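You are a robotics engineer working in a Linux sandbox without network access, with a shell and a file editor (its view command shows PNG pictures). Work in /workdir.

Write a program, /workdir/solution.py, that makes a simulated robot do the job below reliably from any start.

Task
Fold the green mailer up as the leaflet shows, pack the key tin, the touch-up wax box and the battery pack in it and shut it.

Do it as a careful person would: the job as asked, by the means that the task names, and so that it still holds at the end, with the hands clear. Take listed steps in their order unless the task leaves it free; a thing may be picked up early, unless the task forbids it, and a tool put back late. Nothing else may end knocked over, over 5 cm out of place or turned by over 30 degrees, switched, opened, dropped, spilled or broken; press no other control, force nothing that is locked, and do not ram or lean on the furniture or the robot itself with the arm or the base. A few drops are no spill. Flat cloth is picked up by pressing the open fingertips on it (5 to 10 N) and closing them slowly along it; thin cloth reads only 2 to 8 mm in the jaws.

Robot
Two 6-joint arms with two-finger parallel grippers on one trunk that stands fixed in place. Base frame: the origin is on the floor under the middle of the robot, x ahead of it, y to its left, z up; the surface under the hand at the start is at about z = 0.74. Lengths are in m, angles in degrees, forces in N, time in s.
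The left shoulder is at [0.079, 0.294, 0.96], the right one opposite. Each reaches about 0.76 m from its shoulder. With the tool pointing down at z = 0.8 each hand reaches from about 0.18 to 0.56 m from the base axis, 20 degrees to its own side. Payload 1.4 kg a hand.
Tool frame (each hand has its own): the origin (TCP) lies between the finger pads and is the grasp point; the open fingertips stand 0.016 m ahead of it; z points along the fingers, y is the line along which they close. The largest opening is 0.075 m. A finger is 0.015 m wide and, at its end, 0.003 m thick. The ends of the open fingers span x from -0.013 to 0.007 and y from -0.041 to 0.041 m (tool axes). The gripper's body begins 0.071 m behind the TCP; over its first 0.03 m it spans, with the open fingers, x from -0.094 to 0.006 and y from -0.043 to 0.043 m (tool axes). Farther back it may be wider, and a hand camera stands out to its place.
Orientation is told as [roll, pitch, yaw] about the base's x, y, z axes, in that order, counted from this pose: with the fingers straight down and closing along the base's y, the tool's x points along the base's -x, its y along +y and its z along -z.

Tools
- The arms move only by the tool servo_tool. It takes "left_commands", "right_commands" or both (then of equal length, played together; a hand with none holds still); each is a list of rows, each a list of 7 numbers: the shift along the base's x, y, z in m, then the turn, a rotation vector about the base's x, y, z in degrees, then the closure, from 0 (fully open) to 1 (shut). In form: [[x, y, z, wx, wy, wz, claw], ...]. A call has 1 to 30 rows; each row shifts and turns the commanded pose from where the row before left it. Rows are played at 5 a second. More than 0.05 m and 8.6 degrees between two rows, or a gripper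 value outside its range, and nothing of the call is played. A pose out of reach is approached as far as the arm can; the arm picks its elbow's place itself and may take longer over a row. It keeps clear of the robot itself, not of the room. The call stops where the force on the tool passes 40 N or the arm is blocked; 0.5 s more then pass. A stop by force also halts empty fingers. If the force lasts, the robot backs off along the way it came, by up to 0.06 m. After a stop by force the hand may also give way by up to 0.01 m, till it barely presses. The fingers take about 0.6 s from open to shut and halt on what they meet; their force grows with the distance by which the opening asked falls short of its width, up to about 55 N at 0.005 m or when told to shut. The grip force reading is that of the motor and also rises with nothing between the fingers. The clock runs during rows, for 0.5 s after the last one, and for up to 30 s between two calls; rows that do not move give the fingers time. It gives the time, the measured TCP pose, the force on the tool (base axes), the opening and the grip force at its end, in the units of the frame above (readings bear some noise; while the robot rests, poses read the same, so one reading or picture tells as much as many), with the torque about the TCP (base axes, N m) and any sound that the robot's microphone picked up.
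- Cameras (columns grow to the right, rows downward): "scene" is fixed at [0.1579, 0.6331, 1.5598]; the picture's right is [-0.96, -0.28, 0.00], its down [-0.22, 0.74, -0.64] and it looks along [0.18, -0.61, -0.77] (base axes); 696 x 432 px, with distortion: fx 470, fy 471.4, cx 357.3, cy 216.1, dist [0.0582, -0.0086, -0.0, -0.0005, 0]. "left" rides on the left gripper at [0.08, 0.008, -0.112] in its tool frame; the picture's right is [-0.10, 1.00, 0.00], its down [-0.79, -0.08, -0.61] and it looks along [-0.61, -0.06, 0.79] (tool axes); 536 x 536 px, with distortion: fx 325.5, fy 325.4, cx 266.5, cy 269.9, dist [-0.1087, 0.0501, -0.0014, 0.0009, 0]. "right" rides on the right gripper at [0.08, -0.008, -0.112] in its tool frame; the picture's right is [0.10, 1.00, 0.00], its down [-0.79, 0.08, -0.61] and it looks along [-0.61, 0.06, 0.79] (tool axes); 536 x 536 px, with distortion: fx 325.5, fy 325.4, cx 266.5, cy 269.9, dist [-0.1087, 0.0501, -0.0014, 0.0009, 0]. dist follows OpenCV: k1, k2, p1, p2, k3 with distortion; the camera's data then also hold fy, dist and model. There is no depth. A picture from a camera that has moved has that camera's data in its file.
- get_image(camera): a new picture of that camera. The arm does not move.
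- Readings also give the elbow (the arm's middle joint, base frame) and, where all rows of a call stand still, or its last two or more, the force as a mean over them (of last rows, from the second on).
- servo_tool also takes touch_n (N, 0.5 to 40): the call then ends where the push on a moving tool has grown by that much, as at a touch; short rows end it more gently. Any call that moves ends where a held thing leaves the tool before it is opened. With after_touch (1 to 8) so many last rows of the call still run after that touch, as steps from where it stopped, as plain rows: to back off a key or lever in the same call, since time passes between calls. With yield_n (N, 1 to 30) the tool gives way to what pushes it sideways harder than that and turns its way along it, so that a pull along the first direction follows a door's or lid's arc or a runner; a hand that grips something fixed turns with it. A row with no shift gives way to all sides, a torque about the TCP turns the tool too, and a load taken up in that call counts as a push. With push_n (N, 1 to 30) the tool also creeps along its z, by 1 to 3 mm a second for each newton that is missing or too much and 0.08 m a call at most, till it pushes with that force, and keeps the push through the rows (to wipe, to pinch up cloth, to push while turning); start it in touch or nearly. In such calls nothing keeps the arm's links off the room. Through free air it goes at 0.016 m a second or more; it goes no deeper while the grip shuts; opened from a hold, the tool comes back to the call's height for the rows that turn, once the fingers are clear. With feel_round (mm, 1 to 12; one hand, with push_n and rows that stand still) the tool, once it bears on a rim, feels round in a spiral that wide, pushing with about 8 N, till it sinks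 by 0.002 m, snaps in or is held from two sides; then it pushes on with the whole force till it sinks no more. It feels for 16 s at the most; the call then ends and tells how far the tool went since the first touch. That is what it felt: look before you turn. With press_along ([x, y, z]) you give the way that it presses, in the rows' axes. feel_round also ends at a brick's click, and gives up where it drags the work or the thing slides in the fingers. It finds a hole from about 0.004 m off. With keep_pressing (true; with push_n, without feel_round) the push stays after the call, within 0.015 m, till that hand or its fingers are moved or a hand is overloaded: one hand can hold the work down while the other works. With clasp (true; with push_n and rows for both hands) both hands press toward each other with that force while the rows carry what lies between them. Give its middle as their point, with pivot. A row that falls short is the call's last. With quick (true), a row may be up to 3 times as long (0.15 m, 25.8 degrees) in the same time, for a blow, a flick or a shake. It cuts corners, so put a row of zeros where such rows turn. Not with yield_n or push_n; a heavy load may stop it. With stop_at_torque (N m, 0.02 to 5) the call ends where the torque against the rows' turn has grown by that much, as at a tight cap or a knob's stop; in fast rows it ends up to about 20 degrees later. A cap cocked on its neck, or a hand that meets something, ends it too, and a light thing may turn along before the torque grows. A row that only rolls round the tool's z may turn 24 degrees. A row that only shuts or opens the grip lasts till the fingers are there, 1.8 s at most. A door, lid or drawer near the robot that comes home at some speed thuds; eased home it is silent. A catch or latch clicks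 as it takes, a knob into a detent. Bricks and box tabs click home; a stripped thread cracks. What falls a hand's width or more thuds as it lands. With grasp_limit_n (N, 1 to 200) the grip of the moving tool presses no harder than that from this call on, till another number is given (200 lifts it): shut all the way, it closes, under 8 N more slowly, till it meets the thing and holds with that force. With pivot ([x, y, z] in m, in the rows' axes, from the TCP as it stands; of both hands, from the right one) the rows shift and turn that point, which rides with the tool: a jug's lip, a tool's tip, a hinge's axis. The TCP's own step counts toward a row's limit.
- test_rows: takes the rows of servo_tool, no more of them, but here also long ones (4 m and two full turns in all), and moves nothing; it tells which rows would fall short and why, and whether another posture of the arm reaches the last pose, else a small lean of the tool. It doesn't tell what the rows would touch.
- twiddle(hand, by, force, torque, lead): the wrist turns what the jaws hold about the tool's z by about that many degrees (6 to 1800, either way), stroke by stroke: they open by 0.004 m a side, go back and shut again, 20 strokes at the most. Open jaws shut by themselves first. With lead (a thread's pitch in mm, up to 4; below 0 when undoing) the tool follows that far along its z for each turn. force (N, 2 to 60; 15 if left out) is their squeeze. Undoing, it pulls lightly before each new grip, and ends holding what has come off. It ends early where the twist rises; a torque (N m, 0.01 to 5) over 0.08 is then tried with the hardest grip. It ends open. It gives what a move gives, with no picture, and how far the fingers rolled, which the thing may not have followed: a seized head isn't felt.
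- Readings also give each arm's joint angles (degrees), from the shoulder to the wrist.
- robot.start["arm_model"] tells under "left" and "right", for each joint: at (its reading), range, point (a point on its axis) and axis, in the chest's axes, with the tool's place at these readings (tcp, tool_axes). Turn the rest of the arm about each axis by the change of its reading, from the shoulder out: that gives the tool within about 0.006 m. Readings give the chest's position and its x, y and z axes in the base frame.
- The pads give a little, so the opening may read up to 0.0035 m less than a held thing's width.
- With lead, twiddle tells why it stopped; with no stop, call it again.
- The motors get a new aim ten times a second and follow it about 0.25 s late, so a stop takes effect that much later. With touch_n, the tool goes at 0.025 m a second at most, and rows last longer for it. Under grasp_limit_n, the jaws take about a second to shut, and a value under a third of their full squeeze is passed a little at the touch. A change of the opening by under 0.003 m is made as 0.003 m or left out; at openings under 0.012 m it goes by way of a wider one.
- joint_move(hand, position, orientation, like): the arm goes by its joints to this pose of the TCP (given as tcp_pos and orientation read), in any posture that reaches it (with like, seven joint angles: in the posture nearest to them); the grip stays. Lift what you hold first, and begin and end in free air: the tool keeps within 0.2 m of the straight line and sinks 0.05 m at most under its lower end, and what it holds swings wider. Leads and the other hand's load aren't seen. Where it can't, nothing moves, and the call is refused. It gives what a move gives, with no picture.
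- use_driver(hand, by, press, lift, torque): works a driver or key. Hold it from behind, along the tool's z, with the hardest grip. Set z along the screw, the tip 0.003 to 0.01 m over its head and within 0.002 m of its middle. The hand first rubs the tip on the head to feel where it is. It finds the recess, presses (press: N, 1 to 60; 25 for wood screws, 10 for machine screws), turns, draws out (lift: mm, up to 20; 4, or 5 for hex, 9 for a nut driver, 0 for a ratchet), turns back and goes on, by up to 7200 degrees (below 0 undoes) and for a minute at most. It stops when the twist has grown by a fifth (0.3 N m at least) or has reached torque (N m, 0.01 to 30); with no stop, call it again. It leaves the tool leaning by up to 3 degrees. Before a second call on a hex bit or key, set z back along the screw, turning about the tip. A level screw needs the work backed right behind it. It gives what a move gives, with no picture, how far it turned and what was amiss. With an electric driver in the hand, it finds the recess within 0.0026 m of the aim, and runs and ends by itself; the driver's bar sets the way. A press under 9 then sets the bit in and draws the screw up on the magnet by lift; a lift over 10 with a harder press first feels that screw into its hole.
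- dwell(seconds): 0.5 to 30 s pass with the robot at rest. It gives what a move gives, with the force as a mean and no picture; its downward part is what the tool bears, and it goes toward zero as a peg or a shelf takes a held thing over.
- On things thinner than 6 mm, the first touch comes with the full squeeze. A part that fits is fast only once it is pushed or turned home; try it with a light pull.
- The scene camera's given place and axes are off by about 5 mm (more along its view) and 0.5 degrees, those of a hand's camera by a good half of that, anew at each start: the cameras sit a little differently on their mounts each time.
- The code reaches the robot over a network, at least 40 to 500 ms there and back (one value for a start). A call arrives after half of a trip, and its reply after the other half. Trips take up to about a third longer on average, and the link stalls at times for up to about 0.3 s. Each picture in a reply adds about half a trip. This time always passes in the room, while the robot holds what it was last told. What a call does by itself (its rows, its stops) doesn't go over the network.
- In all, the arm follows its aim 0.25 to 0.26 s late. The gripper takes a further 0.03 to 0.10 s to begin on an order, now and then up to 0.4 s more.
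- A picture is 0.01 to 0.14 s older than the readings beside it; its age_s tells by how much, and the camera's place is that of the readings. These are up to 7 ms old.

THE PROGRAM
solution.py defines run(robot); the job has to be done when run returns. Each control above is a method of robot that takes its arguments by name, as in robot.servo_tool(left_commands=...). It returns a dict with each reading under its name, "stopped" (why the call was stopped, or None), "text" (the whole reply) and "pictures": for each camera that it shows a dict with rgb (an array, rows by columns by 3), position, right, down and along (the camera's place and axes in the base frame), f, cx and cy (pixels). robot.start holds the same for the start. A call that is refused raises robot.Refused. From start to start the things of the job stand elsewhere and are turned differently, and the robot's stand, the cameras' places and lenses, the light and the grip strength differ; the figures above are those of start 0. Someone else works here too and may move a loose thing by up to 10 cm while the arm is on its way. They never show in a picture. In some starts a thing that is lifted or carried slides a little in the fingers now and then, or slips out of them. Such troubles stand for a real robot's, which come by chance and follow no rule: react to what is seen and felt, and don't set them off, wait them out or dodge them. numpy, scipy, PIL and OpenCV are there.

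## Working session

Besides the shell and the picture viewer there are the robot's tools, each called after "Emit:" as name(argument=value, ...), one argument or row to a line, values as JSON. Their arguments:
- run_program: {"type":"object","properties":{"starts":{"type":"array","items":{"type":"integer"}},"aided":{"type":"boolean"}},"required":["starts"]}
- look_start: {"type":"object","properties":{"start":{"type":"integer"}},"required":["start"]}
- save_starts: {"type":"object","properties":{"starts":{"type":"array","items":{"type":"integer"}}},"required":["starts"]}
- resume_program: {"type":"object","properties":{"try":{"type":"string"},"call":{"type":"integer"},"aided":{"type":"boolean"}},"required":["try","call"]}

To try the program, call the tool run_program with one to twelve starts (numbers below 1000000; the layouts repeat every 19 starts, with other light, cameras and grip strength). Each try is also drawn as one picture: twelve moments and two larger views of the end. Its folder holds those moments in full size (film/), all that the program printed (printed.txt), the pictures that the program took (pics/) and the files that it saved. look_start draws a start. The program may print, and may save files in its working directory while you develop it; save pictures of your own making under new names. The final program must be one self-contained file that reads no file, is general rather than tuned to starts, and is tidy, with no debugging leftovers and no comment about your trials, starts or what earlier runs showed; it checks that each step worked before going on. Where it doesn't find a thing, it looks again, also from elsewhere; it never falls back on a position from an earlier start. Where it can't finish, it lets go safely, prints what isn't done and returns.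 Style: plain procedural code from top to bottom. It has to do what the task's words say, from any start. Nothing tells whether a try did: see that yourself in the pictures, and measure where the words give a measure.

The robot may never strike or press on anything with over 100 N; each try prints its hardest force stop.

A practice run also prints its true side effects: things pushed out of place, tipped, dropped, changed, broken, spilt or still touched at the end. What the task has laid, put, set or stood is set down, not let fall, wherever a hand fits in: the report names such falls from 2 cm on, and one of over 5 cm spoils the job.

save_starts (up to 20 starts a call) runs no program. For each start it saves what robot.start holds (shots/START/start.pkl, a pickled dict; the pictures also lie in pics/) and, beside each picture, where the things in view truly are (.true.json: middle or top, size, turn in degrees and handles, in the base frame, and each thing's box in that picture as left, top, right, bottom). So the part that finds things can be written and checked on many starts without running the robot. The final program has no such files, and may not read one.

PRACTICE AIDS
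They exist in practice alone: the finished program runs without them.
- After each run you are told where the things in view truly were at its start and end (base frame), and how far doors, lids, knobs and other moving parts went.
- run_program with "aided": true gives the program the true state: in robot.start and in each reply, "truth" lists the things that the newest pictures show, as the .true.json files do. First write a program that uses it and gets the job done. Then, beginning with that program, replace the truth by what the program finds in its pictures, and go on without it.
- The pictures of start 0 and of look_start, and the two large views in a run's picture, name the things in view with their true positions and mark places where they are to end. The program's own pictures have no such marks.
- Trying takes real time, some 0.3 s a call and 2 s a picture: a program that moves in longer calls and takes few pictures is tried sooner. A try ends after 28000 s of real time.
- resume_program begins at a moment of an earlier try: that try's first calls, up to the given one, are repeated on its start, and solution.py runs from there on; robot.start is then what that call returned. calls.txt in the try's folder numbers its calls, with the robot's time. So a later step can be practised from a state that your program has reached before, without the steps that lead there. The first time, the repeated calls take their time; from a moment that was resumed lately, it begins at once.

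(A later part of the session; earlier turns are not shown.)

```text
truly, parts that move: green mailer right wall top turns from 90 (shut) to 0 (open) degrees: 0 at the start, 0 to 0 on the way, 0 at the end; green mailer right inner wall turns from 90 (shut) to 0 (open) degrees: 0 at the start, 0 to 0 on the way, 0 at the end; green mailer right outer wall turns from 90 (shut) to 0 (open) degrees: -0 at the start, -0 to -0 on the way, -0 at the end; green mailer right back ear turns from 90 (shut) to 0 (open) degrees: 0 at the start, 0 to 0 on the way, 0 at the end; green mailer left back ear turns from 90 (shut) to 0 (open) degrees: 0 at the start, 0 to 0 on the way, 0 at the end; green mailer left lid wing turns from 90 (shut) to 0 (open) degrees: 0 at the start, 0 to 0 on the way, 0 at the end; green mailer left outer wall turns from 90 (shut) to 0 (open) degrees: -0 at the start, -0 to -0 on the way, -0 at the end; green mailer right lid wing turns from 90 (shut) to 0 (open) degrees: 0 at the start, 0 to 0 on the way, 0 at the end

start 120: the program ran to its end; ended at 863 s after 564 calls; force stops 0; side effects: none; picture: runs/068_start120/film.png
truly, at the start (base frame, m): green mailer middle [0.41, 0.034, 0.741], turned -88.0 degrees; key tin middle [0.649, 0.24, 0.748], turned -57.0 degrees; green mailer inside top [0.414, 0.034, 0.743], turned -88.0 degrees; touch-up wax box middle [0.601, -0.185, 0.748], turned -5.0 degrees; battery pack middle [0.487, -0.248, 0.749], turned 87.0 degrees; green mailer left front ear middle [0.317, 0.152, 0.741], turned to -0.0 degrees (shut 90.0, open 0.0); green mailer front wall middle [0.32, 0.031, 0.741], turned to 0.0 degrees (shut 90.0, open 0.0); green mailer left outer wall middle [0.406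, 0.164, 0.741], turned to -0.0 degrees (shut 90.0, open 0.0); green mailer left wall top middle [0.405, 0.199, 0.741], turned to 0.0 degrees (shut 90.0, open 0.0); green mailer left inner wall middle [0.404, 0.233, 0.741], turned to 0.0 degrees (shut 90.0, open 0.0); green mailer left back ear middle [0.495, 0.158, 0.741], turned to 0.0 degrees (shut 90.0, open 0.0); green mailer back wall middle [0.501, 0.037, 0.741], turned to -0.0 degrees (shut 90.0, open 0.0); green mailer right front ear middle [0.325, -0.09, 0.741], turned to -0.0 degrees (shut 90.0, open 0.0); green mailer right outer wall middle [0.414, -0.096, 0.741], turned to -0.0 degrees (shut 90.0, open 0.0); green mailer left lid wing middle [0.586, 0.15, 0.741], turned to 0.0 degrees (shut 90.0, open 0.0); green mailer right wall top middle [0.415, -0.131, 0.741], turned to 0.0 degrees (shut 90.0, open 0.0)
truly, at the end (base frame, m): green mailer middle [0.418, -0.158, 0.741], turned -84.0 degrees; key tin middle [0.407, -0.104, 0.751], turned 8.0 degrees; touch-up wax box middle [0.424, -0.208, 0.751], turned 3.0 degrees; battery pack middle [0.425, -0.159, 0.752], turned 4.0 degrees; green mailer tuck flap middle [0.381, -0.162, 0.889], turned to 68.1 degrees (shut 90.0, open 0.0); green mailer right lid wing middle [0.432, -0.24, 0.837], turned to 99.1 degrees (shut 90.0, open 0.0); green mailer lid middle [0.442, -0.155, 0.85], turned to 36.7 degrees (shut 90.0, open 0.0); green mailer left lid wing middle [0.416, -0.076, 0.837], turned to 102.6 degrees (shut 90.0, open 0.0); green mailer right wall top middle [0.428, -0.252, 0.805], turned to 79.2 degrees (shut 90.0, open 0.0); green mailer left wall top middle [0.409, -0.063, 0.805], turned to 81.4 degrees (shut 90.0, open 0.0); green mailer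 right front ear middle [0.395, -0.256, 0.772], turned to 89.5 degrees (shut 90.0, open 0.0); green mailer right inner wall middle [0.428, -0.249, 0.775], turned to 100.0 degrees (shut 90.0, open 0.0); green mailer front wall middle [0.359, -0.164, 0.773], turned to 89.4 degrees (shut 90.0, open 0.0); green mailer right outer wall middle [0.428, -0.256, 0.773], turned to 89.7 degrees (shut 90.0, open 0.0); green mailer left outer wall middle [0.408, -0.06, 0.773], turned to 89.6 degrees (shut 90.0, open 0.0); green mailer left inner wall middle [0.409, -0.067, 0.775], turned to 97.9 degrees (shut 90.0, open 0.0)
truly, parts that move: green mailer left front ear turns from 90 (shut) to 0 (open) degrees: -0 at the start, -65 to 165.4 on the way, 89.5 at the end; green mailer front wall turns from 90 (shut) to 0 (open) degrees: 0 at the start, 0 to 157.4 on the way, 89.4 at the end; green mailer left outer wall turns from 90 (shut) to 0 (open) degrees: -0 at the start, -0.2 to 90.6 on the way, 89.6 at the end; green mailer left wall top turns from 90 (shut) to 0 (open) degrees: 0 at the start, -0.5 to 83.7 on the way, 81.4 at the end; green mailer left inner wall turns from 90 (shut) to 0 (open) degrees: 0 at the start, 0 to 137.8 on the way, 97.9 at the end; green mailer left back ear turns from 90 (shut) to 0 (open) degrees: 0 at the start, -18.2 to 162.7 on the way, 89.5 at the end; green mailer back wall turns from 90 (shut) to 0 (open) degrees: -0 at the start, -0.5 to 146.3 on the way, 90.6 at the end; green mailer right front ear turns from 90 (shut) to 0 (open) degrees: -0 at the start, -65 to 148 on the way, 89.5 at the end

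start 121: the program ran to its end; ended at 19 s after 14 calls; force stops 0; side effects: none; picture: runs/068_start121/film.png
truly, at the start (base frame, m): green mailer middle [0.284, -0.075, 0.741], turned -84.0 degrees; key tin middle [0.444, 0.263, 0.748], turned -27.0 degrees; green mailer inside top [0.288, -0.075, 0.743], turned -84.0 degrees; touch-up wax box middle [0.458, -0.329, 0.748], turned -148.0 degrees; battery pack middle [0.281, -0.386, 0.749], turned 176.0 degrees; green mailer left outer wall middle [0.27, 0.054, 0.741], turned to -0.0 degrees (shut 90.0, open 0.0); green mailer left wall top middle [0.267, 0.089, 0.741], turned to 0.0 degrees (shut 90.0, open 0.0); green mailer left front ear middle [0.183, 0.036, 0.741], turned to -0.0 degrees (shut 90.0, open 0.0); green mailer left back ear middle [0.36, 0.055, 0.741], turned to 0.0 degrees (shut 90.0, open 0.0); green mailer left inner wall middle [0.263, 0.123, 0.741], turned to 0.0 degrees (shut 90.0, open 0.0); green mailer front wall middle [0.194, -0.085, 0.741], turned to 0.0 degrees (shut 90.0, open 0.0); green mailer back wall middle [0.374, -0.066, 0.741], turned to -0.0 degrees (shut 90.0, open 0.0); green mailer right inner wall middle [0.305, -0.273, 0.741], turned to 0.0 degrees (shut 90.0, open 0.0); green mailer right wall top middle [0.301, -0.239, 0.741], turned to 0.0 degrees (shut 90.0, open 0.0); green mailer right outer wall middle [0.297, -0.205, 0.741], turned to -0.0 degrees (shut 90.0, open 0.0); green mailer right front ear middle [0.208, -0.205, 0.741], turned to -0.0 degrees (shut 90.0, open 0.0)
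truly, at the end (base frame, m): green mailer middle [0.284, -0.075, 0.741], turned -84.0 degrees; key tin middle [0.444, 0.263, 0.748], turned -27.0 degrees; green mailer inside top [0.288, -0.075, 0.743], turned -84.0 degrees; touch-up wax box middle [0.458, -0.329, 0.748], turned -148.0 degrees; green mailer left back ear middle [0.36, 0.055, 0.741], turned to 0.0 degrees (shut 90.0, open 0.0); green mailer left outer wall middle [0.27, 0.054, 0.741], turned to -0.0 degrees (shut 90.0, open 0.0); green mailer left wall top middle [0.267, 0.089, 0.741], turned to 0.0 degrees (shut 90.0, open 0.0); green mailer left inner wall middle [0.263, 0.123, 0.741], turned to 0.0 degrees (shut 90.0, open 0.0); green mailer back wall middle [0.374, -0.066, 0.741], turned to -0.0 degrees (shut 90.0, open 0.0); green mailer left lid wing middle [0.451, 0.053, 0.741], turned to 0.0 degrees (shut 90.0, open 0.0); green mailer right back ear middle [0.385, -0.186, 0.741], turned to 0.0 degrees (shut 90.0, open 0.0); green mailer right outer wall middle [0.297, -0.205, 0.741], turned to -0.0 degrees (shut 90.0, open 0.0); green mailer left front ear middle [0.183, 0.036, 0.741], turned to -0.0 degrees (shut 90.0, open 0.0); green mailer right wall top middle [0.301, -0.239, 0.741], turned to 0.0 degrees (shut 90.0, open 0.0); green mailer front wall middle [0.194, -0.085, 0.741], turned to 0.0 degrees (shut 90.0, open 0.0); green mailer lid middle [0.462, -0.057, 0.741], turned to -0.0 degrees (shut 90.0, open 0.0)
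truly, parts that move: green mailer left outer wall turns from 90 (shut) to 0 (open) degrees: -0 at the start, -0 to -0 on the way, -0 at the end; green mailer left wall top turns from 90 (shut) to 0 (open) degrees: 0 at the start, 0 to 0 on the way, 0 at the end; green mailer left front ear turns from 90 (shut) to 0 (open) degrees: -0 at the start, -0 to -0 on the way, -0 at the end; green mailer left back ear turns from 90 (shut) to 0 (open) degrees: 0 at the start, 0 to 0 on the way, 0 at the end; green mailer left inner wall turns from 90 (shut) to 0 (open) degrees: 0 at the start, 0 to 0 on the way, 0 at the end; green mailer front wall turns from 90 (shut) to 0 (open) degrees: 0 at the start, 0 to 0 on the way, 0 at the end; green mailer back wall turns from 90 (shut) to 0 (open) degrees: -0 at the start, -0 to -0 on the way, -0 at the end; green mailer right inner wall turns from 90 (shut) to 0 (open) degrees: 0 at the start, 0 to 0 on the way, 0 at the end

start 122: the program ran to its end; ended at 981 s after 587 calls; force stops 2, the hardest at 44 N; side effects: none; picture: runs/068_start122/film.png
truly, at the start (base frame, m): green mailer middle [0.35, 0.072, 0.741], turned -79.0 degrees; key tin middle [0.437, 0.3, 0.748], turned 98.0 degrees; green mailer inside top [0.354, 0.073, 0.743], turned -79.0 degrees; touch-up wax box middle [0.473, -0.161, 0.748], turned 15.0 degrees; battery pack middle [0.489, -0.242, 0.749], turned 154.0 degrees; green mailer left outer wall middle [0.325, 0.199, 0.741], turned to -0.0 degrees (shut 90.0, open 0.0); green mailer left front ear middle [0.239, 0.173, 0.741], turned to -0.0 degrees (shut 90.0, open 0.0); green mailer front wall middle [0.262, 0.054, 0.741], turned to 0.0 degrees (shut 90.0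, open 0.0); green mailer left wall top middle [0.318, 0.233, 0.741], turned to 0.0 degrees (shut 90.0, open 0.0); green mailer left back ear middle [0.414, 0.208, 0.741], turned to 0.0 degrees (shut 90.0, open 0.0); green mailer back wall middle [0.439, 0.09, 0.741], turned to -0.0 degrees (shut 90.0, open 0.0); green mailer left inner wall middle [0.311, 0.267, 0.741], turned to 0.0 degrees (shut 90.0, open 0.0); green mailer right front ear middle [0.286, -0.065, 0.741], turned to -0.0 degrees (shut 90.0, open 0.0); green mailer right outer wall middle [0.376, -0.056, 0.741], turned to -0.0 degrees (shut 90.0, open 0.0); green mailer left lid wing middle [0.505, 0.215, 0.741], turned to 0.0 degrees (shut 90.0, open 0.0); green mailer lid middle [0.526, 0.107, 0.741], turned to -0.0 degrees (shut 90.0, open 0.0)
truly, at the end (base frame, m): green mailer middle [0.401, 0.018, 0.741], turned -92.0 degrees; green mailer right wall top middle [0.397, -0.077, 0.805], turned to 77.1 degrees (shut 90.0, open 0.0); green mailer left wall top middle [0.404, 0.113, 0.804], turned to 92.0 degrees (shut 90.0, open 0.0); green mailer left front ear middle [0.371, 0.114, 0.772], turned to 89.5 degrees (shut 90.0, open 0.0); green mailer left lid wing middle [0.404, 0.1, 0.779], turned to 103.0 degrees (shut 90.0, open 0.0); green mailer right lid wing middle [0.398, -0.064, 0.779], turned to 102.3 degrees (shut 90.0, open 0.0); green mailer right front ear middle [0.364, -0.076, 0.772], turned to 89.5 degrees (shut 90.0, open 0.0); green mailer right inner wall middle [0.397, -0.073, 0.775], turned to 102.1 degrees (shut 90.0, open 0.0); green mailer left outer wall middle [0.404, 0.116, 0.773], turned to 89.6 degrees (shut 90.0, open 0.0); green mailer right outer wall middle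 [0.397, -0.08, 0.773], turned to 89.7 degrees (shut 90.0, open 0.0); green mailer left inner wall middle [0.404, 0.109, 0.773], turned to 87.3 degrees (shut 90.0, open 0.0); green mailer lid middle [0.401, 0.018, 0.802], turned to 91.5 degrees (shut 90.0, open 0.0); green mailer front wall middle [0.341, 0.02, 0.773], turned to 89.3 degrees (shut 90.0, open 0.0); green mailer tuck flap middle [0.344, 0.02, 0.772], turned to 88.1 degrees (shut 90.0, open 0.0); green mailer back wall middle [0.459, 0.016, 0.773], turned to 90.8 degrees (shut 90.0, open 0.0); leaflet middle [0.767, 0.063, 0.873], turned -90.0 degrees
truly, parts that move: green mailer left outer wall turns from 90 (shut) to 0 (open) degrees: -0 at the start, -1.9 to 90.5 on the way, 89.6 at the end; green mailer left front ear turns from 90 (shut) to 0 (open) degrees: -0 at the start, -59.1 to 164.4 on the way, 89.5 at the end; green mailer front wall turns from 90 (shut) to 0 (open) degrees: 0 at the start, 0 to 155.5 on the way, 89.3 at the end; green mailer left wall top turns from 90 (shut) to 0 (open) degrees: 0 at the start, -0.4 to 93.1 on the way, 92 at the end; green mailer left back ear turns from 90 (shut) to 0 (open) degrees: 0 at the start, -18.9 to 166.2 on the way, 89.5 at the end; green mailer back wall turns from 90 (shut) to 0 (open) degrees: -0 at the start, -0.6 to 146.4 on the way, 90.8 at the end; green mailer left inner wall turns from 90 (shut) to 0 (open) degrees: 0 at the start, 0 to 135.3 on the way, 87.3 at the end; green mailer right front ear turns from 90 (shut) to 0 (open) degrees: -0 at the start, -59.1 to 142.5 on the way, 89.5 at the end

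start 124: the program ran to its end; ended at 21 s after 16 calls; force stops 0; side effects: none; picture: runs/068_start124/film.png
truly, at the start (base frame, m): green mailer middle [0.248, -0.031, 0.741], turned -77.0 degrees; key tin middle [0.493, 0.276, 0.748], turned 50.0 degrees; green mailer inside top [0.252, -0.03, 0.743], turned -77.0 degrees; touch-up wax box middle [0.393, -0.243, 0.748], turned -107.0 degrees; battery pack middle [0.555, -0.208, 0.749], turned 45.0 degrees; green mailer left back ear middle [0.308, 0.108, 0.741], turned to 0.0 degrees (shut 90.0, open 0.0); green mailer left lid wing middle [0.399, 0.118, 0.741], turned to 0.0 degrees (shut 90.0, open 0.0); green mailer left outer wall middle [0.219, 0.096, 0.741], turned to -0.0 degrees (shut 90.0, open 0.0); green mailer left wall top middle [0.211, 0.13, 0.741], turned to 0.0 degrees (shut 90.0, open 0.0); green mailer back wall middle [0.337, -0.01, 0.741], turned to -0.0 degrees (shut 90.0, open 0.0); green mailer left inner wall middle [0.203, 0.163, 0.741], turned to 0.0 degrees (shut 90.0, open 0.0); green mailer lid middle [0.423, 0.01, 0.741], turned to -0.0 degrees (shut 90.0, open 0.0); green mailer right outer wall middle [0.278, -0.157, 0.741], turned to -0.0 degrees (shut 90.0, open 0.0); green mailer right wall top middle [0.286, -0.191, 0.741], turned to 0.0 degrees (shut 90.0, open 0.0); green mailer right inner wall middle [0.293, -0.225, 0.741], turned to 0.0 degrees (shut 90.0, open 0.0); green mailer right back ear middle [0.363, -0.129, 0.741], turned to 0.0 degrees (shut 90.0, open 0.0)
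truly, at the end (base frame, m): green mailer middle [0.248, -0.031, 0.741], turned -77.0 degrees; key tin middle [0.493, 0.276, 0.748], turned 50.0 degrees; green mailer inside top [0.252, -0.03, 0.743], turned -77.0 degrees; touch-up wax box middle [0.393, -0.243, 0.748], turned -107.0 degrees; battery pack middle [0.555, -0.208, 0.749], turned 45.0 degrees; green mailer right back ear middle [0.363, -0.129, 0.741], turned to 0.0 degrees (shut 90.0, open 0.0); green mailer right outer wall middle [0.278, -0.157, 0.741], turned to -0.0 degrees (shut 90.0, open 0.0); green mailer right wall top middle [0.286, -0.191, 0.741], turned to 0.0 degrees (shut 90.0, open 0.0); green mailer right inner wall middle [0.293, -0.225, 0.741], turned to 0.0 degrees (shut 90.0, open 0.0); green mailer back wall middle [0.337, -0.01, 0.741], turned to -0.0 degrees (shut 90.0, open 0.0); green mailer right lid wing middle [0.449, -0.097, 0.741], turned to 0.0 degrees (shut 90.0, open 0.0); green mailer left back ear middle [0.308, 0.108, 0.741], turned to 0.0 degrees (shut 90.0, open 0.0); green mailer right front ear middle [0.189, -0.169, 0.741], turned to -0.0 degrees (shut 90.0, open 0.0); green mailer lid middle [0.423, 0.01, 0.741], turned to -0.0 degrees (shut 90.0, open 0.0); green mailer left outer wall middle [0.219, 0.096, 0.741], turned to -0.0 degrees (shut 90.0, open 0.0); green mailer left lid wing middle [0.399, 0.118, 0.741], turned to 0.0 degrees (shut 90.0, open 0.0)
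truly, parts that move: green mailer left back ear turns from 90 (shut) to 0 (open) degrees: 0 at the start, 0 to 0 on the way, 0 at the end; green mailer left lid wing turns from 90 (shut) to 0 (open) degrees: 0 at the start, 0 to 0 on the way, 0 at the end; green mailer left outer wall turns from 90 (shut) to 0 (open) degrees: -0 at the start, -0 to -0 on the way, -0 at the end; green mailer left wall top turns from 90 (shut) to 0 (open) degrees: 0 at the start, 0 to 0 on the way, 0 at the end; green mailer back wall turns from 90 (shut) to 0 (open) degrees: -0 at the start, -0 to -0 on the way, -0 at the end; green mailer left inner wall turns from 90 (shut) to 0 (open) degrees: 0 at the start, 0 to 0 on the way, 0 at the end; green mailer lid turns from 90 (shut) to 0 (open) degrees: -0 at the start, -0 to -0 on the way, -0 at the end; green mailer right outer wall turns from 90 (shut) to 0 (open) degrees: -0 at the start, -0 to -0 on the way, -0 at the end

start 125: the program ran to its end; ended at 818 s after 566 calls; force stops 0; side effects: none; picture: runs/068_start125/film.png
truly, at the start (base frame, m): green mailer middle [0.28, -0.023, 0.741], turned -67.0 degrees; key tin middle [0.53, 0.272, 0.748], turned 130.0 degrees; green mailer inside top [0.284, -0.021, 0.743], turned -67.0 degrees; touch-up wax box middle [0.592, -0.139, 0.748], turned 19.0 degrees; battery pack middle [0.508, -0.135, 0.749], turned 75.0 degrees; green mailer left lid wing middle [0.403, 0.149, 0.741], turned to 0.0 degrees (shut 90.0, open 0.0); green mailer left back ear middle [0.315, 0.124, 0.741], turned to 0.0 degrees (shut 90.0, open 0.0); green mailer right outer wall middle [0.331, -0.142, 0.741], turned to -0.0 degrees (shut 90.0, open 0.0); green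 mailer right front ear middle [0.246, -0.169, 0.741], turned to -0.0 degrees (shut 90.0, open 0.0); green mailer right wall top middle [0.345, -0.174, 0.741], turned to 0.0 degrees (shut 90.0, open 0.0); green mailer left outer wall middle [0.229, 0.097, 0.741], turned to -0.0 degrees (shut 90.0, open 0.0); green mailer left wall top middle [0.215, 0.129, 0.741], turned to 0.0 degrees (shut 90.0, open 0.0); green mailer lid middle [0.445, 0.048, 0.741], turned to -0.0 degrees (shut 90.0, open 0.0); green mailer left inner wall middle [0.202, 0.16, 0.741], turned to 0.0 degrees (shut 90.0, open 0.0); green mailer right inner wall middle [0.358, -0.206, 0.741], turned to 0.0 degrees (shut 90.0, open 0.0); green mailer back wall middle [0.364, 0.013, 0.741], turned to -0.0 degrees (shut 90.0, open 0.0)
truly, at the end (base frame, m): green mailer middle [0.474, -0.173, 0.741], turned -90.0 degrees; key tin middle [0.472, -0.117, 0.751], turned 179.0 degrees; green mailer inside top [0.478, -0.173, 0.743], turned -90.0 degrees; touch-up wax box middle [0.474, -0.221, 0.751], turned -2.0 degrees; battery pack middle [0.476, -0.172, 0.752], turned -2.0 degrees; green mailer tuck flap middle [0.441, -0.173, 0.893], turned to 68.1 degrees (shut 90.0, open 0.0); green mailer right lid wing middle [0.481, -0.257, 0.839], turned to 98.8 degrees (shut 90.0, open 0.0); green mailer lid middle [0.501, -0.173, 0.852], turned to 34.2 degrees (shut 90.0, open 0.0); green mailer right wall top middle [0.474, -0.268, 0.805], turned to 79.5 degrees (shut 90.0, open 0.0); green mailer left lid wing middle [0.482, -0.091, 0.84], turned to 102.5 degrees (shut 90.0, open 0.0); green mailer front wall middle [0.415, -0.173, 0.773], turned to 89.5 degrees (shut 90.0, open 0.0); green mailer left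 wall top middle [0.475, -0.078, 0.805], turned to 81.3 degrees (shut 90.0, open 0.0); green mailer right front ear middle [0.441, -0.268, 0.772], turned to 89.5 degrees (shut 90.0, open 0.0); green mailer right inner wall middle [0.474, -0.265, 0.775], turned to 99.7 degrees (shut 90.0, open 0.0); green mailer right outer wall middle [0.474, -0.272, 0.773], turned to 89.6 degrees (shut 90.0, open 0.0); green mailer left outer wall middle [0.475, -0.075, 0.773], turned to 89.6 degrees (shut 90.0, open 0.0)
truly, parts that move: green mailer left lid wing turns from 90 (shut) to 0 (open) degrees: 0 at the start, 0 to 172 on the way, 102.5 at the end; green mailer left back ear turns from 90 (shut) to 0 (open) degrees: 0 at the start, -24.6 to 139.4 on the way, 89.5 at the end; green mailer right outer wall turns from 90 (shut) to 0 (open) degrees: -0 at the start, -0.3 to 90.6 on the way, 89.6 at the end; green mailer right front ear turns from 90 (shut) to 0 (open) degrees: -0 at the start, -56.7 to 151.4 on the way, 89.5 at the end; green mailer right wall top turns from 90 (shut) to 0 (open) degrees: 0 at the start, 0 to 82.7 on the way, 79.5 at the end; green mailer left outer wall turns from 90 (shut) to 0 (open) degrees: -0 at the start, -0.2 to 90.6 on the way, 89.6 at the end; green mailer left wall top turns from 90 (shut) to 0 (open) degrees: 0 at the start, -1.3 to 83 on the way, 81.3 at the end; green mailer lid turns from 90 (shut) to 0 (open) degrees: -0 at the start, -1.9 to 64.8 on the way, 34.2 at the end

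start 126: the program ran to its end; ended at 928 s after 637 calls; force stops 0; side effects: none; picture: runs/068_start126/film.png
truly, at the start (base frame, m): green mailer middle [0.429, -0.018, 0.741], turned -75.0 degrees; key tin middle [0.425, 0.297, 0.748], turned 59.0 degrees; green mailer inside top [0.433, -0.017, 0.743], turned -75.0 degrees; touch-up wax box middle [0.636, -0.228, 0.748], turned 6.0 degrees; battery pack middle [0.34, -0.29, 0.749], turned -138.0 degrees; green mailer left front ear middle [0.311, 0.076, 0.741], turned to -0.0 degrees (shut 90.0, open 0.0); green mailer left wall top middle [0.385, 0.141, 0.741], turned to -0.0 degrees (shut 90.0, open 0.0); green mailer left inner wall middle [0.376, 0.174, 0.741], turned to 0.0 degrees (shut 90.0, open 0.0); green mailer left outer wall middle [0.395, 0.108, 0.741], turned to -0.0 degrees (shut 90.0, open 0.0); green mailer right front ear middle [0.375, -0.158, 0.741], turned to -0.0 degrees (shut 90.0, open 0.0); green mailer left back ear middle [0.483, 0.123, 0.741], turned to 0.0 degrees (shut 90.0, open 0.0); green mailer front wall middle [0.342, -0.042, 0.741], turned to 0.0 degrees (shut 90.0, open 0.0); green mailer right outer wall middle [0.464, -0.143, 0.741], turned to 0.0 degrees (shut 90.0, open 0.0); green mailer right wall top middle [0.473, -0.177, 0.741], turned to 0.0 degrees (shut 90.0, open 0.0); green mailer right inner wall middle [0.482, -0.21, 0.741], turned to 0.0 degrees (shut 90.0, open 0.0); green mailer back wall middle [0.517, 0.006, 0.741], turned to 0.0 degrees (shut 90.0, open 0.0)
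truly, at the end (base frame, m): green mailer middle [0.488, -0.183, 0.741], turned -101.0 degrees; key tin middle [0.491, -0.124, 0.751], turned -10.0 degrees; green mailer inside top [0.492, -0.184, 0.743], turned -101.0 degrees; touch-up wax box middle [0.48, -0.233, 0.751], turned -15.0 degrees; battery pack middle [0.486, -0.181, 0.752], turned 165.0 degrees; green mailer tuck flap middle [0.45, -0.176, 0.887], turned to 68.2 degrees (shut 90.0, open 0.0); green mailer right lid wing middle [0.477, -0.266, 0.836], turned to 98.9 degrees (shut 90.0, open 0.0); green mailer lid middle [0.511, -0.187, 0.85], turned to 37.4 degrees (shut 90.0, open 0.0); green mailer right wall top middle [0.47, -0.276, 0.805], turned to 77.2 degrees (shut 90.0, open 0.0); green mailer left lid wing middle [0.509, -0.103, 0.837], turned to 102.5 degrees (shut 90.0, open 0.0); green mailer right front ear middle [0.438, -0.27, 0.772], turned to 89.5 degrees (shut 90.0, open 0.0); green mailer front wall middle [0.43, -0.172, 0.773], turned to 89.5 degrees (shut 90.0, open 0.0); green mailer right inner wall middle [0.471, -0.273, 0.775], turned to 102.0 degrees (shut 90.0, open 0.0); green mailer right outer wall middle [0.47, -0.28, 0.773], turned to 89.7 degrees (shut 90.0, open 0.0); green mailer left wall top middle [0.506, -0.089, 0.805], turned to 86.9 degrees (shut 90.0, open 0.0); green mailer back wall middle [0.546, -0.194, 0.773], turned to 90.3 degrees (shut 90.0, open 0.0)
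truly, parts that move: green mailer left front ear turns from 90 (shut) to 0 (open) degrees: -0 at the start, -63.2 to 166.4 on the way, 89.5 at the end; green mailer left wall top turns from 90 (shut) to 0 (open) degrees: -0 at the start, -0.8 to 88.1 on the way, 86.9 at the end; green mailer left inner wall turns from 90 (shut) to 0 (open) degrees: 0 at the start, 0 to 135.3 on the way, 92.5 at the end; green mailer left outer wall turns from 90 (shut) to 0 (open) degrees: -0 at the start, -0.5 to 90.5 on the way, 89.6 at the end; green mailer right front ear turns from 90 (shut) to 0 (open) degrees: -0 at the start, -63.2 to 152.5 on the way, 89.5 at the end; green mailer left back ear turns from 90 (shut) to 0 (open) degrees: 0 at the start, -18.9 to 165.7 on the way, 89.5 at the end; green mailer front wall turns from 90 (shut) to 0 (open) degrees: 0 at the start, 0 to 156.8 on the way, 89.5 at the end; green mailer right outer wall turns from 90 (shut) to 0 (open) degrees: 0 at the start, -0.1 to 92.1 on the way, 89.7 at the end

start 129: the program ran to its end; ended at 881 s after 526 calls; force stops 3, the hardest at 52 N; side effects: none; picture: runs/068_start129/film.png
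truly, at the start (base frame, m): green mailer middle [0.426, 0.031, 0.741], turned -98.0 degrees; key tin middle [0.575, 0.237, 0.748], turned 2.0 degrees; green mailer inside top [0.43, 0.031, 0.743], turned -98.0 degrees; touch-up wax box middle [0.56, -0.241, 0.748], turned 52.0 degrees; battery pack middle [0.501, -0.328, 0.749], turned 19.0 degrees; green mailer left front ear middle [0.355, 0.164, 0.741], turned to -0.0 degrees (shut 90.0, open 0.0); green mailer front wall middle [0.336, 0.044, 0.741], turned to 0.0 degrees (shut 90.0, open 0.0); green mailer left outer wall middle [0.444, 0.16, 0.741], turned to -0.0 degrees (shut 90.0, open 0.0); green mailer left wall top middle [0.449, 0.194, 0.741], turned to 0.0 degrees (shut 90.0, open 0.0); green mailer left inner wall middle [0.454, 0.228, 0.741], turned to 0.0 degrees (shut 90.0, open 0.0); green mailer right front ear middle [0.32, -0.076, 0.741], turned to -0.0 degrees (shut 90.0, open 0.0); green mailer left back ear middle [0.531, 0.138, 0.741], turned to 0.0 degrees (shut 90.0, open 0.0); green mailer back wall middle [0.515, 0.018, 0.741], turned to -0.0 degrees (shut 90.0, open 0.0); green mailer right outer wall middle [0.407, -0.097, 0.741], turned to -0.0 degrees (shut 90.0, open 0.0); green mailer right wall top middle [0.402, -0.132, 0.741], turned to 0.0 degrees (shut 90.0, open 0.0); green mailer right back ear middle [0.496, -0.102, 0.741], turned to 0.0 degrees (shut 90.0, open 0.0)
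truly, at the end (base frame, m): green mailer middle [0.399, 0.017, 0.741], turned -96.0 degrees; green mailer right wall top middle [0.389, -0.078, 0.805], turned to 83.2 degrees (shut 90.0, open 0.0); green mailer left wall top middle [0.409, 0.111, 0.805], turned to 80.9 degrees (shut 90.0, open 0.0); green mailer right lid wing middle [0.391, -0.065, 0.779], turned to 102.2 degrees (shut 90.0, open 0.0); green mailer right inner wall middle [0.389, -0.074, 0.774], turned to 96.1 degrees (shut 90.0, open 0.0); green mailer right outer wall middle [0.388, -0.081, 0.773], turned to 89.6 degrees (shut 90.0, open 0.0); green mailer left front ear middle [0.376, 0.115, 0.772], turned to 89.5 degrees (shut 90.0, open 0.0); green mailer left lid wing middle [0.409, 0.098, 0.779], turned to 103.0 degrees (shut 90.0, open 0.0); green mailer left inner wall middle [0.409, 0.107, 0.775], turned to 98.3 degrees (shut 90.0, open 0.0); green mailer left outer wall middle [0.41, 0.114, 0.773], turned to 89.6 degrees (shut 90.0, open 0.0); green mailer lid middle [0.4, 0.016, 0.802], turned to 91.5 degrees (shut 90.0, open 0.0); green mailer front wall middle [0.34, 0.023, 0.773], turned to 89.4 degrees (shut 90.0, open 0.0); green mailer tuck flap middle [0.343, 0.023, 0.772], turned to 88.1 degrees (shut 90.0, open 0.0); green mailer back wall middle [0.457, 0.01, 0.773], turned to 90.8 degrees (shut 90.0, open 0.0); pressure gauge middle [0.353, 0.495, 0.762], turned -90.0 degrees; hammer arrester middle [0.42, 0.514, 0.779], turned -90.0 degrees
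truly, parts that move: green mailer left front ear turns from 90 (shut) to 0 (open) degrees: -0 at the start, -68.5 to 166.2 on the way, 89.5 at the end; green mailer front wall turns from 90 (shut) to 0 (open) degrees: 0 at the start, 0 to 158.4 on the way, 89.4 at the end; green mailer left outer wall turns from 90 (shut) to 0 (open) degrees: -0 at the start, -0.6 to 90.6 on the way, 89.6 at the end; green mailer left wall top turns from 90 (shut) to 0 (open) degrees: 0 at the start, -0.8 to 82.1 on the way, 80.9 at the end; green mailer left inner wall turns from 90 (shut) to 0 (open) degrees: 0 at the start, 0 to 137.1 on the way, 98.3 at the end; green mailer right front ear turns from 90 (shut) to 0 (open) degrees: -0 at the start, -68.5 to 147.9 on the way, 89.5 at the end; green mailer left back ear turns from 90 (shut) to 0 (open) degrees: 0 at the start, -19.2 to 162.2 on the way, 89.5 at the end; green mailer back wall turns from 90 (shut) to 0 (open) degrees: -0 at the start, -0.6 to 146.5 on the way, 90.8 at the end

start 131: the program ran to its end; ended at 936 s after 573 calls; force stops 1, the hardest at 41 N; side effects: none; picture: runs/068_start131/film.png
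truly, at the start (base frame, m): green mailer middle [0.275, 0.04, 0.741], turned -116.0 degrees; key tin middle [0.507, 0.244, 0.748], turned 173.0 degrees; green mailer inside top [0.279, 0.039, 0.743], turned -116.0 degrees; touch-up wax box middle [0.524, -0.217, 0.748], turned -100.0 degrees; battery pack middle [0.334, -0.269, 0.749], turned -168.0 degrees; green mailer left outer wall middle [0.332, 0.157, 0.741], turned to -0.0 degrees (shut 90.0, open 0.0); green mailer left wall top middle [0.347, 0.189, 0.741], turned to 0.0 degrees (shut 90.0, open 0.0); green mailer left front ear middle [0.248, 0.188, 0.741], turned to -0.0 degrees (shut 90.0, open 0.0); green mailer left back ear middle [0.408, 0.111, 0.741], turned to 0.0 degrees (shut 90.0, open 0.0); green mailer left inner wall middle [0.362, 0.22, 0.741], turned to 0.0 degrees (shut 90.0, open 0.0); green mailer front wall middle [0.194, 0.08, 0.741], turned to 0.0 degrees (shut 90.0, open 0.0); green mailer back wall middle [0.357, 0.001, 0.741], turned to -0.0 degrees (shut 90.0, open 0.0); green mailer right lid wing middle [0.39, -0.137, 0.741], turned to 0.0 degrees (shut 90.0, open 0.0); green mailer right back ear middle [0.303, -0.108, 0.741], turned to 0.0 degrees (shut 90.0, open 0.0); green mailer left lid wing middle [0.485, 0.061, 0.741], turned to 0.0 degrees (shut 90.0, open 0.0); green mailer lid middle [0.437, -0.038, 0.741], turned to -0.0 degrees (shut 90.0, open 0.0)
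truly, at the end (base frame, m): green mailer middle [0.39, 0.022, 0.741], turned -94.0 degrees; green mailer right wall top middle [0.384, -0.073, 0.804], turned to 91.5 degrees (shut 90.0, open 0.0); green mailer left wall top middle [0.396, 0.117, 0.805], turned to 88.0 degrees (shut 90.0, open 0.0); green mailer right lid wing middle [0.385, -0.061, 0.779], turned to 100.6 degrees (shut 90.0, open 0.0); green mailer right front ear middle [0.351, -0.071, 0.772], turned to 89.5 degrees (shut 90.0, open 0.0); green mailer right outer wall middle [0.383, -0.076, 0.773], turned to 89.6 degrees (shut 90.0, open 0.0); green mailer right inner wall middle [0.384, -0.069, 0.773], turned to 87.8 degrees (shut 90.0, open 0.0); green mailer left front ear middle [0.363, 0.119, 0.772], turned to 89.5 degrees (shut 90.0, open 0.0); green mailer left lid wing middle [0.396, 0.103, 0.779], turned to 103.1 degrees (shut 90.0, open 0.0); green mailer left outer wall middle [0.396, 0.12, 0.773], turned to 89.6 degrees (shut 90.0, open 0.0); green mailer left inner wall middle [0.395, 0.113, 0.774], turned to 91.3 degrees (shut 90.0, open 0.0); green mailer lid middle [0.39, 0.022, 0.802], turned to 91.5 degrees (shut 90.0, open 0.0); green mailer front wall middle [0.33, 0.026, 0.773], turned to 89.3 degrees (shut 90.0, open 0.0); green mailer tuck flap middle [0.334, 0.026, 0.772], turned to 88.1 degrees (shut 90.0, open 0.0); green mailer back wall middle [0.448, 0.018, 0.773], turned to 90.8 degrees (shut 90.0, open 0.0); leaflet middle [0.713, 0.079, 0.873], turned -89.0 degrees
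truly, parts that move: green mailer left outer wall turns from 90 (shut) to 0 (open) degrees: -0 at the start, -0.2 to 90.5 on the way, 89.6 at the end; green mailer left wall top turns from 90 (shut) to 0 (open) degrees: 0 at the start, -0.1 to 89.1 on the way, 88 at the end; green mailer left front ear turns from 90 (shut) to 0 (open) degrees: -0 at the start, -70.6 to 167.2 on the way, 89.5 at the end; green mailer left back ear turns from 90 (shut) to 0 (open) degrees: 0 at the start, -27.1 to 161.9 on the way, 89.5 at the end; green mailer left inner wall turns from 90 (shut) to 0 (open) degrees: 0 at the start, 0 to 136.9 on the way, 91.3 at the end; green mailer front wall turns from 90 (shut) to 0 (open) degrees: 0 at the start, 0 to 159 on the way, 89.3 at the end; green mailer back wall turns from 90 (shut) to 0 (open) degrees: -0 at the start, -0.5 to 149.3 on the way, 90.8 at the end; green mailer right lid wing turns from 90 (shut) to 0 (open) degrees: 0 at the start, -1.1 to 172 on the way, 100.6 at the end

start 132: the program ran to its end; ended at 151 s after 107 calls; force stops 0; side effects: none; picture: runs/068_start132/film.png
truly, at the start (base frame, m): green mailer middle [0.29, 0.095, 0.741], turned -95.0 degrees; key tin middle [0.507, 0.318, 0.748], turned -162.0 degrees; green mailer inside top [0.294, 0.095, 0.743], turned -95.0 degrees; touch-up wax box middle [0.47, -0.107, 0.748], turned 175.0 degrees; battery pack middle [0.427, -0.229, 0.749], turned -115.0 degrees; green mailer left back ear middle [0.389, 0.209, 0.741], turned to 0.0 degrees (shut 90.0, open 0.0); green mailer left outer wall middle [0.3, 0.225, 0.741], turned to -0.0 degrees (shut 90.0, open 0.0); green mailer back wall middle [0.381, 0.088, 0.741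], turned to -0.0 degrees (shut 90.0, open 0.0); green mailer left wall top middle [0.303, 0.26, 0.741], turned to 0.0 degrees (shut 90.0, open 0.0); green mailer left lid wing middle [0.478, 0.191, 0.741], turned to 0.0 degrees (shut 90.0, open 0.0); green mailer left inner wall middle [0.306, 0.294, 0.741], turned to 0.0 degrees (shut 90.0, open 0.0); green mailer lid middle [0.469, 0.081, 0.741], turned to -0.0 degrees (shut 90.0, open 0.0); green mailer left front ear middle [0.211, 0.223, 0.741], turned to -0.0 degrees (shut 90.0, open 0.0); green mailer right wall top middle [0.277, -0.069, 0.741], turned to 0.0 degrees (shut 90.0, open 0.0); green mailer right outer wall middle [0.28, -0.034, 0.741], turned to -0.0 degrees (shut 90.0, open 0.0); green mailer right inner wall middle [0.274, -0.103, 0.741], turned to 0.0 degrees (shut 90.0, open 0.0)
truly, at the end (base frame, m): green mailer middle [0.302, 0.054, 0.742], turned -94.0 degrees; key tin middle [0.507, 0.318, 0.748], turned -162.0 degrees; green mailer inside top [0.306, 0.054, 0.743], turned -94.0 degrees; touch-up wax box middle [0.507, -0.151, 0.748], turned 178.0 degrees; battery pack middle [0.477, -0.237, 0.749], turned 179.0 degrees; green mailer left front ear middle [0.221, 0.181, 0.742], turned to 0.0 degrees (shut 90.0, open 0.0); green mailer left outer wall middle [0.311, 0.184, 0.742], turned to 0.0 degrees (shut 90.0, open 0.0); green mailer left wall top middle [0.313, 0.219, 0.742], turned to -0.0 degrees (shut 90.0, open 0.0); green mailer left inner wall middle [0.316, 0.253, 0.742], turned to -0.0 degrees (shut 90.0, open 0.0); green mailer front wall middle [0.212, 0.061, 0.742], turned to 0.0 degrees (shut 90.0, open 0.0); green mailer left back ear middle [0.399, 0.169, 0.742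], turned to 0.1 degrees (shut 90.0, open 0.0); green mailer back wall middle [0.392, 0.048, 0.741], turned to -0.0 degrees (shut 90.0, open 0.0); green mailer right front ear middle [0.204, -0.06, 0.742], turned to 0.0 degrees (shut 90.0, open 0.0); green mailer right inner wall middle [0.288, -0.14, 0.757], turned to 27.7 degrees (shut 90.0, open 0.0); green mailer right outer wall middle [0.293, -0.075, 0.741], turned to -0.0 degrees (shut 90.0, open 0.0); green mailer right wall top middle [0.29, -0.11, 0.742], turned to 2.1 degrees (shut 90.0, open 0.0)
truly, parts that move: green mailer left back ear turns from 90 (shut) to 0 (open) degrees: 0 at the start, 0 to 0.1 on the way, 0.1 at the end; green mailer left outer wall turns from 90 (shut) to 0 (open) degrees: -0 at the start, -0 to -0 on the way, 0 at the end; green mailer back wall turns from 90 (shut) to 0 (open) degrees: -0 at the start, -0 to -0 on the way, -0 at the end; green mailer left wall top turns from 90 (shut) to 0 (open) degrees: 0 at the start, 0 to 0 on the way, -0 at the end; green mailer left lid wing turns from 90 (shut) to 0 (open) degrees: 0 at the start, 0 to 0.1 on the way, 0.1 at the end; green mailer left inner wall turns from 90 (shut) to 0 (open) degrees: 0 at the start, 0 to 0 on the way, -0 at the end; green mailer lid turns from 90 (shut) to 0 (open) degrees: -0 at the start, -0 to -0 on the way, 0 at the end; green mailer left front ear turns from 90 (shut) to 0 (open) degrees: -0 at the start, -0 to -0 on the way, 0 at the end
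```

```bash
cd /workdir; for s in 116 118 121 124; do echo == $s; tail -5 runs/068_start$s/log.txt | cut -c1-150; done; echo == 132; tail -22 runs/068_start132/log.txt | cut -c1-150; for s in 115 120 122 125 126 129 131; do echo == $s; grep -v "^ \|^==" runs/068_start$s/log.txt | cut -c1-120; done
```

```text
== 116
 #12 r t38 92/116 d[ 2 -3  2] box[287  15  -1] T[290 26 2] 
 #13 r t40 57/77 d[ 0 -2 -2] box[288  15  -1] T[290 26 2] 
    tou [ 791 -450   90] 0.70 0.75 [ 518 -183  160]
    tou [ 504 -200  -27] 0.59 0.66 [ 518 -183  160]
Not done: finding the key tin, and what comes after it.
== 118
    key [388 268  -6] 0.97 0.69 [389 256  -6]
    bat [ 556 -100  -59] 0.49 [ 558 -108  126]
    bat [ 559 -101  -54] 0.60 [ 558 -108  126]
    bat [ 559 -101  -54] 0.60 [ 558 -108  126]
Not done: finding the battery pack, and what comes after it.
== 121
 #1 slr t14 471/545 d[ 7 -3 -1] box[292 -80   6] T[284 -75 6] 
 !! 16.8 None {'left hand out of reach, approached as far as the arm can': 'row 3 (row 3: the arm would meet the other arm; short by 0.017 m and 1.0 d
 !! 17.7 None {'left hand out of reach, approached as far as the arm can': 'row 1 (row 1: the arm would meet the other arm; short by 0.024 m and 2.0 d
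Not done: a hand was stopped on its way, and what comes after it.
 !! 19.3 None {'left hand out of reach, approached as far as the arm can': 'row 4 (row 4: the arm would meet the other arm; short by 0.02 m and 0.0 de
== 124
 #1 slr t12 434/465 d[-7 20  1] box[245 -33  13] T[248 -31 13] 
 #2 l t16 138/148 d[2 1 1] box[244 -31  13] T[248 -31 13] 
 !! 17.4 None {'left hand out of reach, approached as far as the arm can': 'row 5 (row 5: the arm would meet the other arm; short by 0.008 m and 7.0 d
 !! 18.3 None {'left hand out of reach, approached as far as the arm can': 'row 1 (row 1: the arm would meet the other arm; short by 0.007 m and 6.0 d
Not done: a hand was stopped on its way, and what comes after it.
== 132
   l t108 aim[74.4 62.7 -0.6] at[66.3 76.1  3.7] F[-2.  4.  8.] gap0.0
   r t108 aim[  65.7 -101.3   -6.3] at[ 61.8 -82.    0.9] F[1. 6. 8.] gap0.0
   l t109 aim[70.5 66.6 -0.5] at[66.3 76.5  3.6] F[ 4. -1.  9.] gap0.0
   r t109 aim[ 66.3 -99.3  -6.4] at[ 61.6 -82.    0.8] F[-4.  3.  8.] gap0.0
 #17 lr t112 469/500 d[  4 -12  -1] box[307  60  -2] T[302 55 -4] 
    key [504 333  19] 0.83 0.48 [ 507  318 -162]
    tou [ 519 -138    0] 0.53 0.76 [ 507 -151  178]
    tou [ 519 -138    0] 0.53 0.76 [ 507 -151  178]
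    bat [ 491 -226    2] 0.67 [ 477 -237  179]
 #18 s t119 21/23 d[-13   1  -2] box[294  61  -4] T[302 55 -4] 
== DONE making room for the blank t 118.6 call 90
 #19 l t126 76/98 d[-14   2  -2] box[299  61  -2] T[302 55 -4] 
   l t129 aim[  7.1 -93.2 -19.4] at[  14.6 -115.5    2.6] F[-0.  2. 16.] gap0.0
 #20 r t132 46/55 d[-5 -1  1] box[301  62  -2] T[302 55 -4] 
   r t134 aim[  -0.  -234.6   -4. ] at[  -0.9 -237.    -1.6] F[-2. -1. 10.] gap45.8
   r t136 aim[  -0.  -204.6   -1. ] at[  -2.3 -234.    -1.7] F[  2. -12.  18.] gap46.4
   r t140 aim[  -0.  -167.1   58.9] at[  -2.1 -190.1   56.3] F[-2. -8.  6.] gap46.2
  TRUE  Rinn=61 Rtop=8 x=302 y=55 yaw=-4
 !! 146.6 None {'left hand out of reach, approached as far as the arm can': "row 7 (row 7: the arm would meet the robot's body; short by 0.004 m and 1
 !! 147.5 None {'left hand out of reach, approached as far as the arm can': "row 1 (row 1: the arm would meet the robot's body; short by 0.008 m and 1
Not done: a hand was stopped on its way, and what comes after it.
 !! 148.9 None {'left hand out of reach, approached as far as the arm can': "row 4 (row 4: the arm would meet the robot's body; short by 0.017 m and 0
== 115
The mailer is folded, packed and shut.
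== 120
packing the key tin: the key tin is not held
packing the key tin: the key tin is not where it was
squaring the box up: the mailer is not where it was
squaring the box up: the mailer is not where it was
squaring the box up: a hand was stopped on its way
tucking the flap in: squaring the box up
squaring the box up: the mailer is not where it was
squaring the box up: a hand was stopped on its way
tucking the flap in: squaring the box up
squaring the box up: a hand was stopped on its way
squaring the box up: a hand was stopped on its way
squaring the box up: a hand was stopped on its way
tucking the flap in: squaring the box up
Not done: tucking the flap in, and what comes after it.
== 122
making room for the blank: the battery pack is not held
packing the battery pack: the battery pack is not held
Not done: pressing the lid shut, and what comes after it.
== 125
squaring the box up: the mailer is not where it was
tucking the flap in: the flap is not bent far enough
squaring the box up: the mailer is not where it was
squaring the box up: a hand was stopped on its way
squaring the box up: the mailer is not where it was
tucking the flap in: squaring the box up
squaring the box up: the mailer is not where it was
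squaring the box up: a hand was stopped on its way
squaring the box up: a hand was stopped on its way
tucking the flap in: squaring the box up
Not done: tucking the flap in, and what comes after it.
== 126
squaring the box up: the mailer is not where it was
squaring the box up: the mailer is not where it was
tucking the flap in: squaring the box up
squaring the box up: the mailer is not where it was
squaring the box up: a hand was stopped on its way
tucking the flap in: squaring the box up
squaring the box up: a hand was stopped on its way
squaring the box up: a hand was stopped on its way
squaring the box up: a hand was stopped on its way
tucking the flap in: squaring the box up
Not done: tucking the flap in, and what comes after it.
== 129
squaring the box up: a hand was stopped on its way
squaring the box up: a hand was stopped on its way
squaring the box up: a hand was stopped on its way
tucking the flap in: squaring the box up
Not done: pressing the lid shut, and what comes after it.
== 131
The mailer is folded, packed and shut.
```

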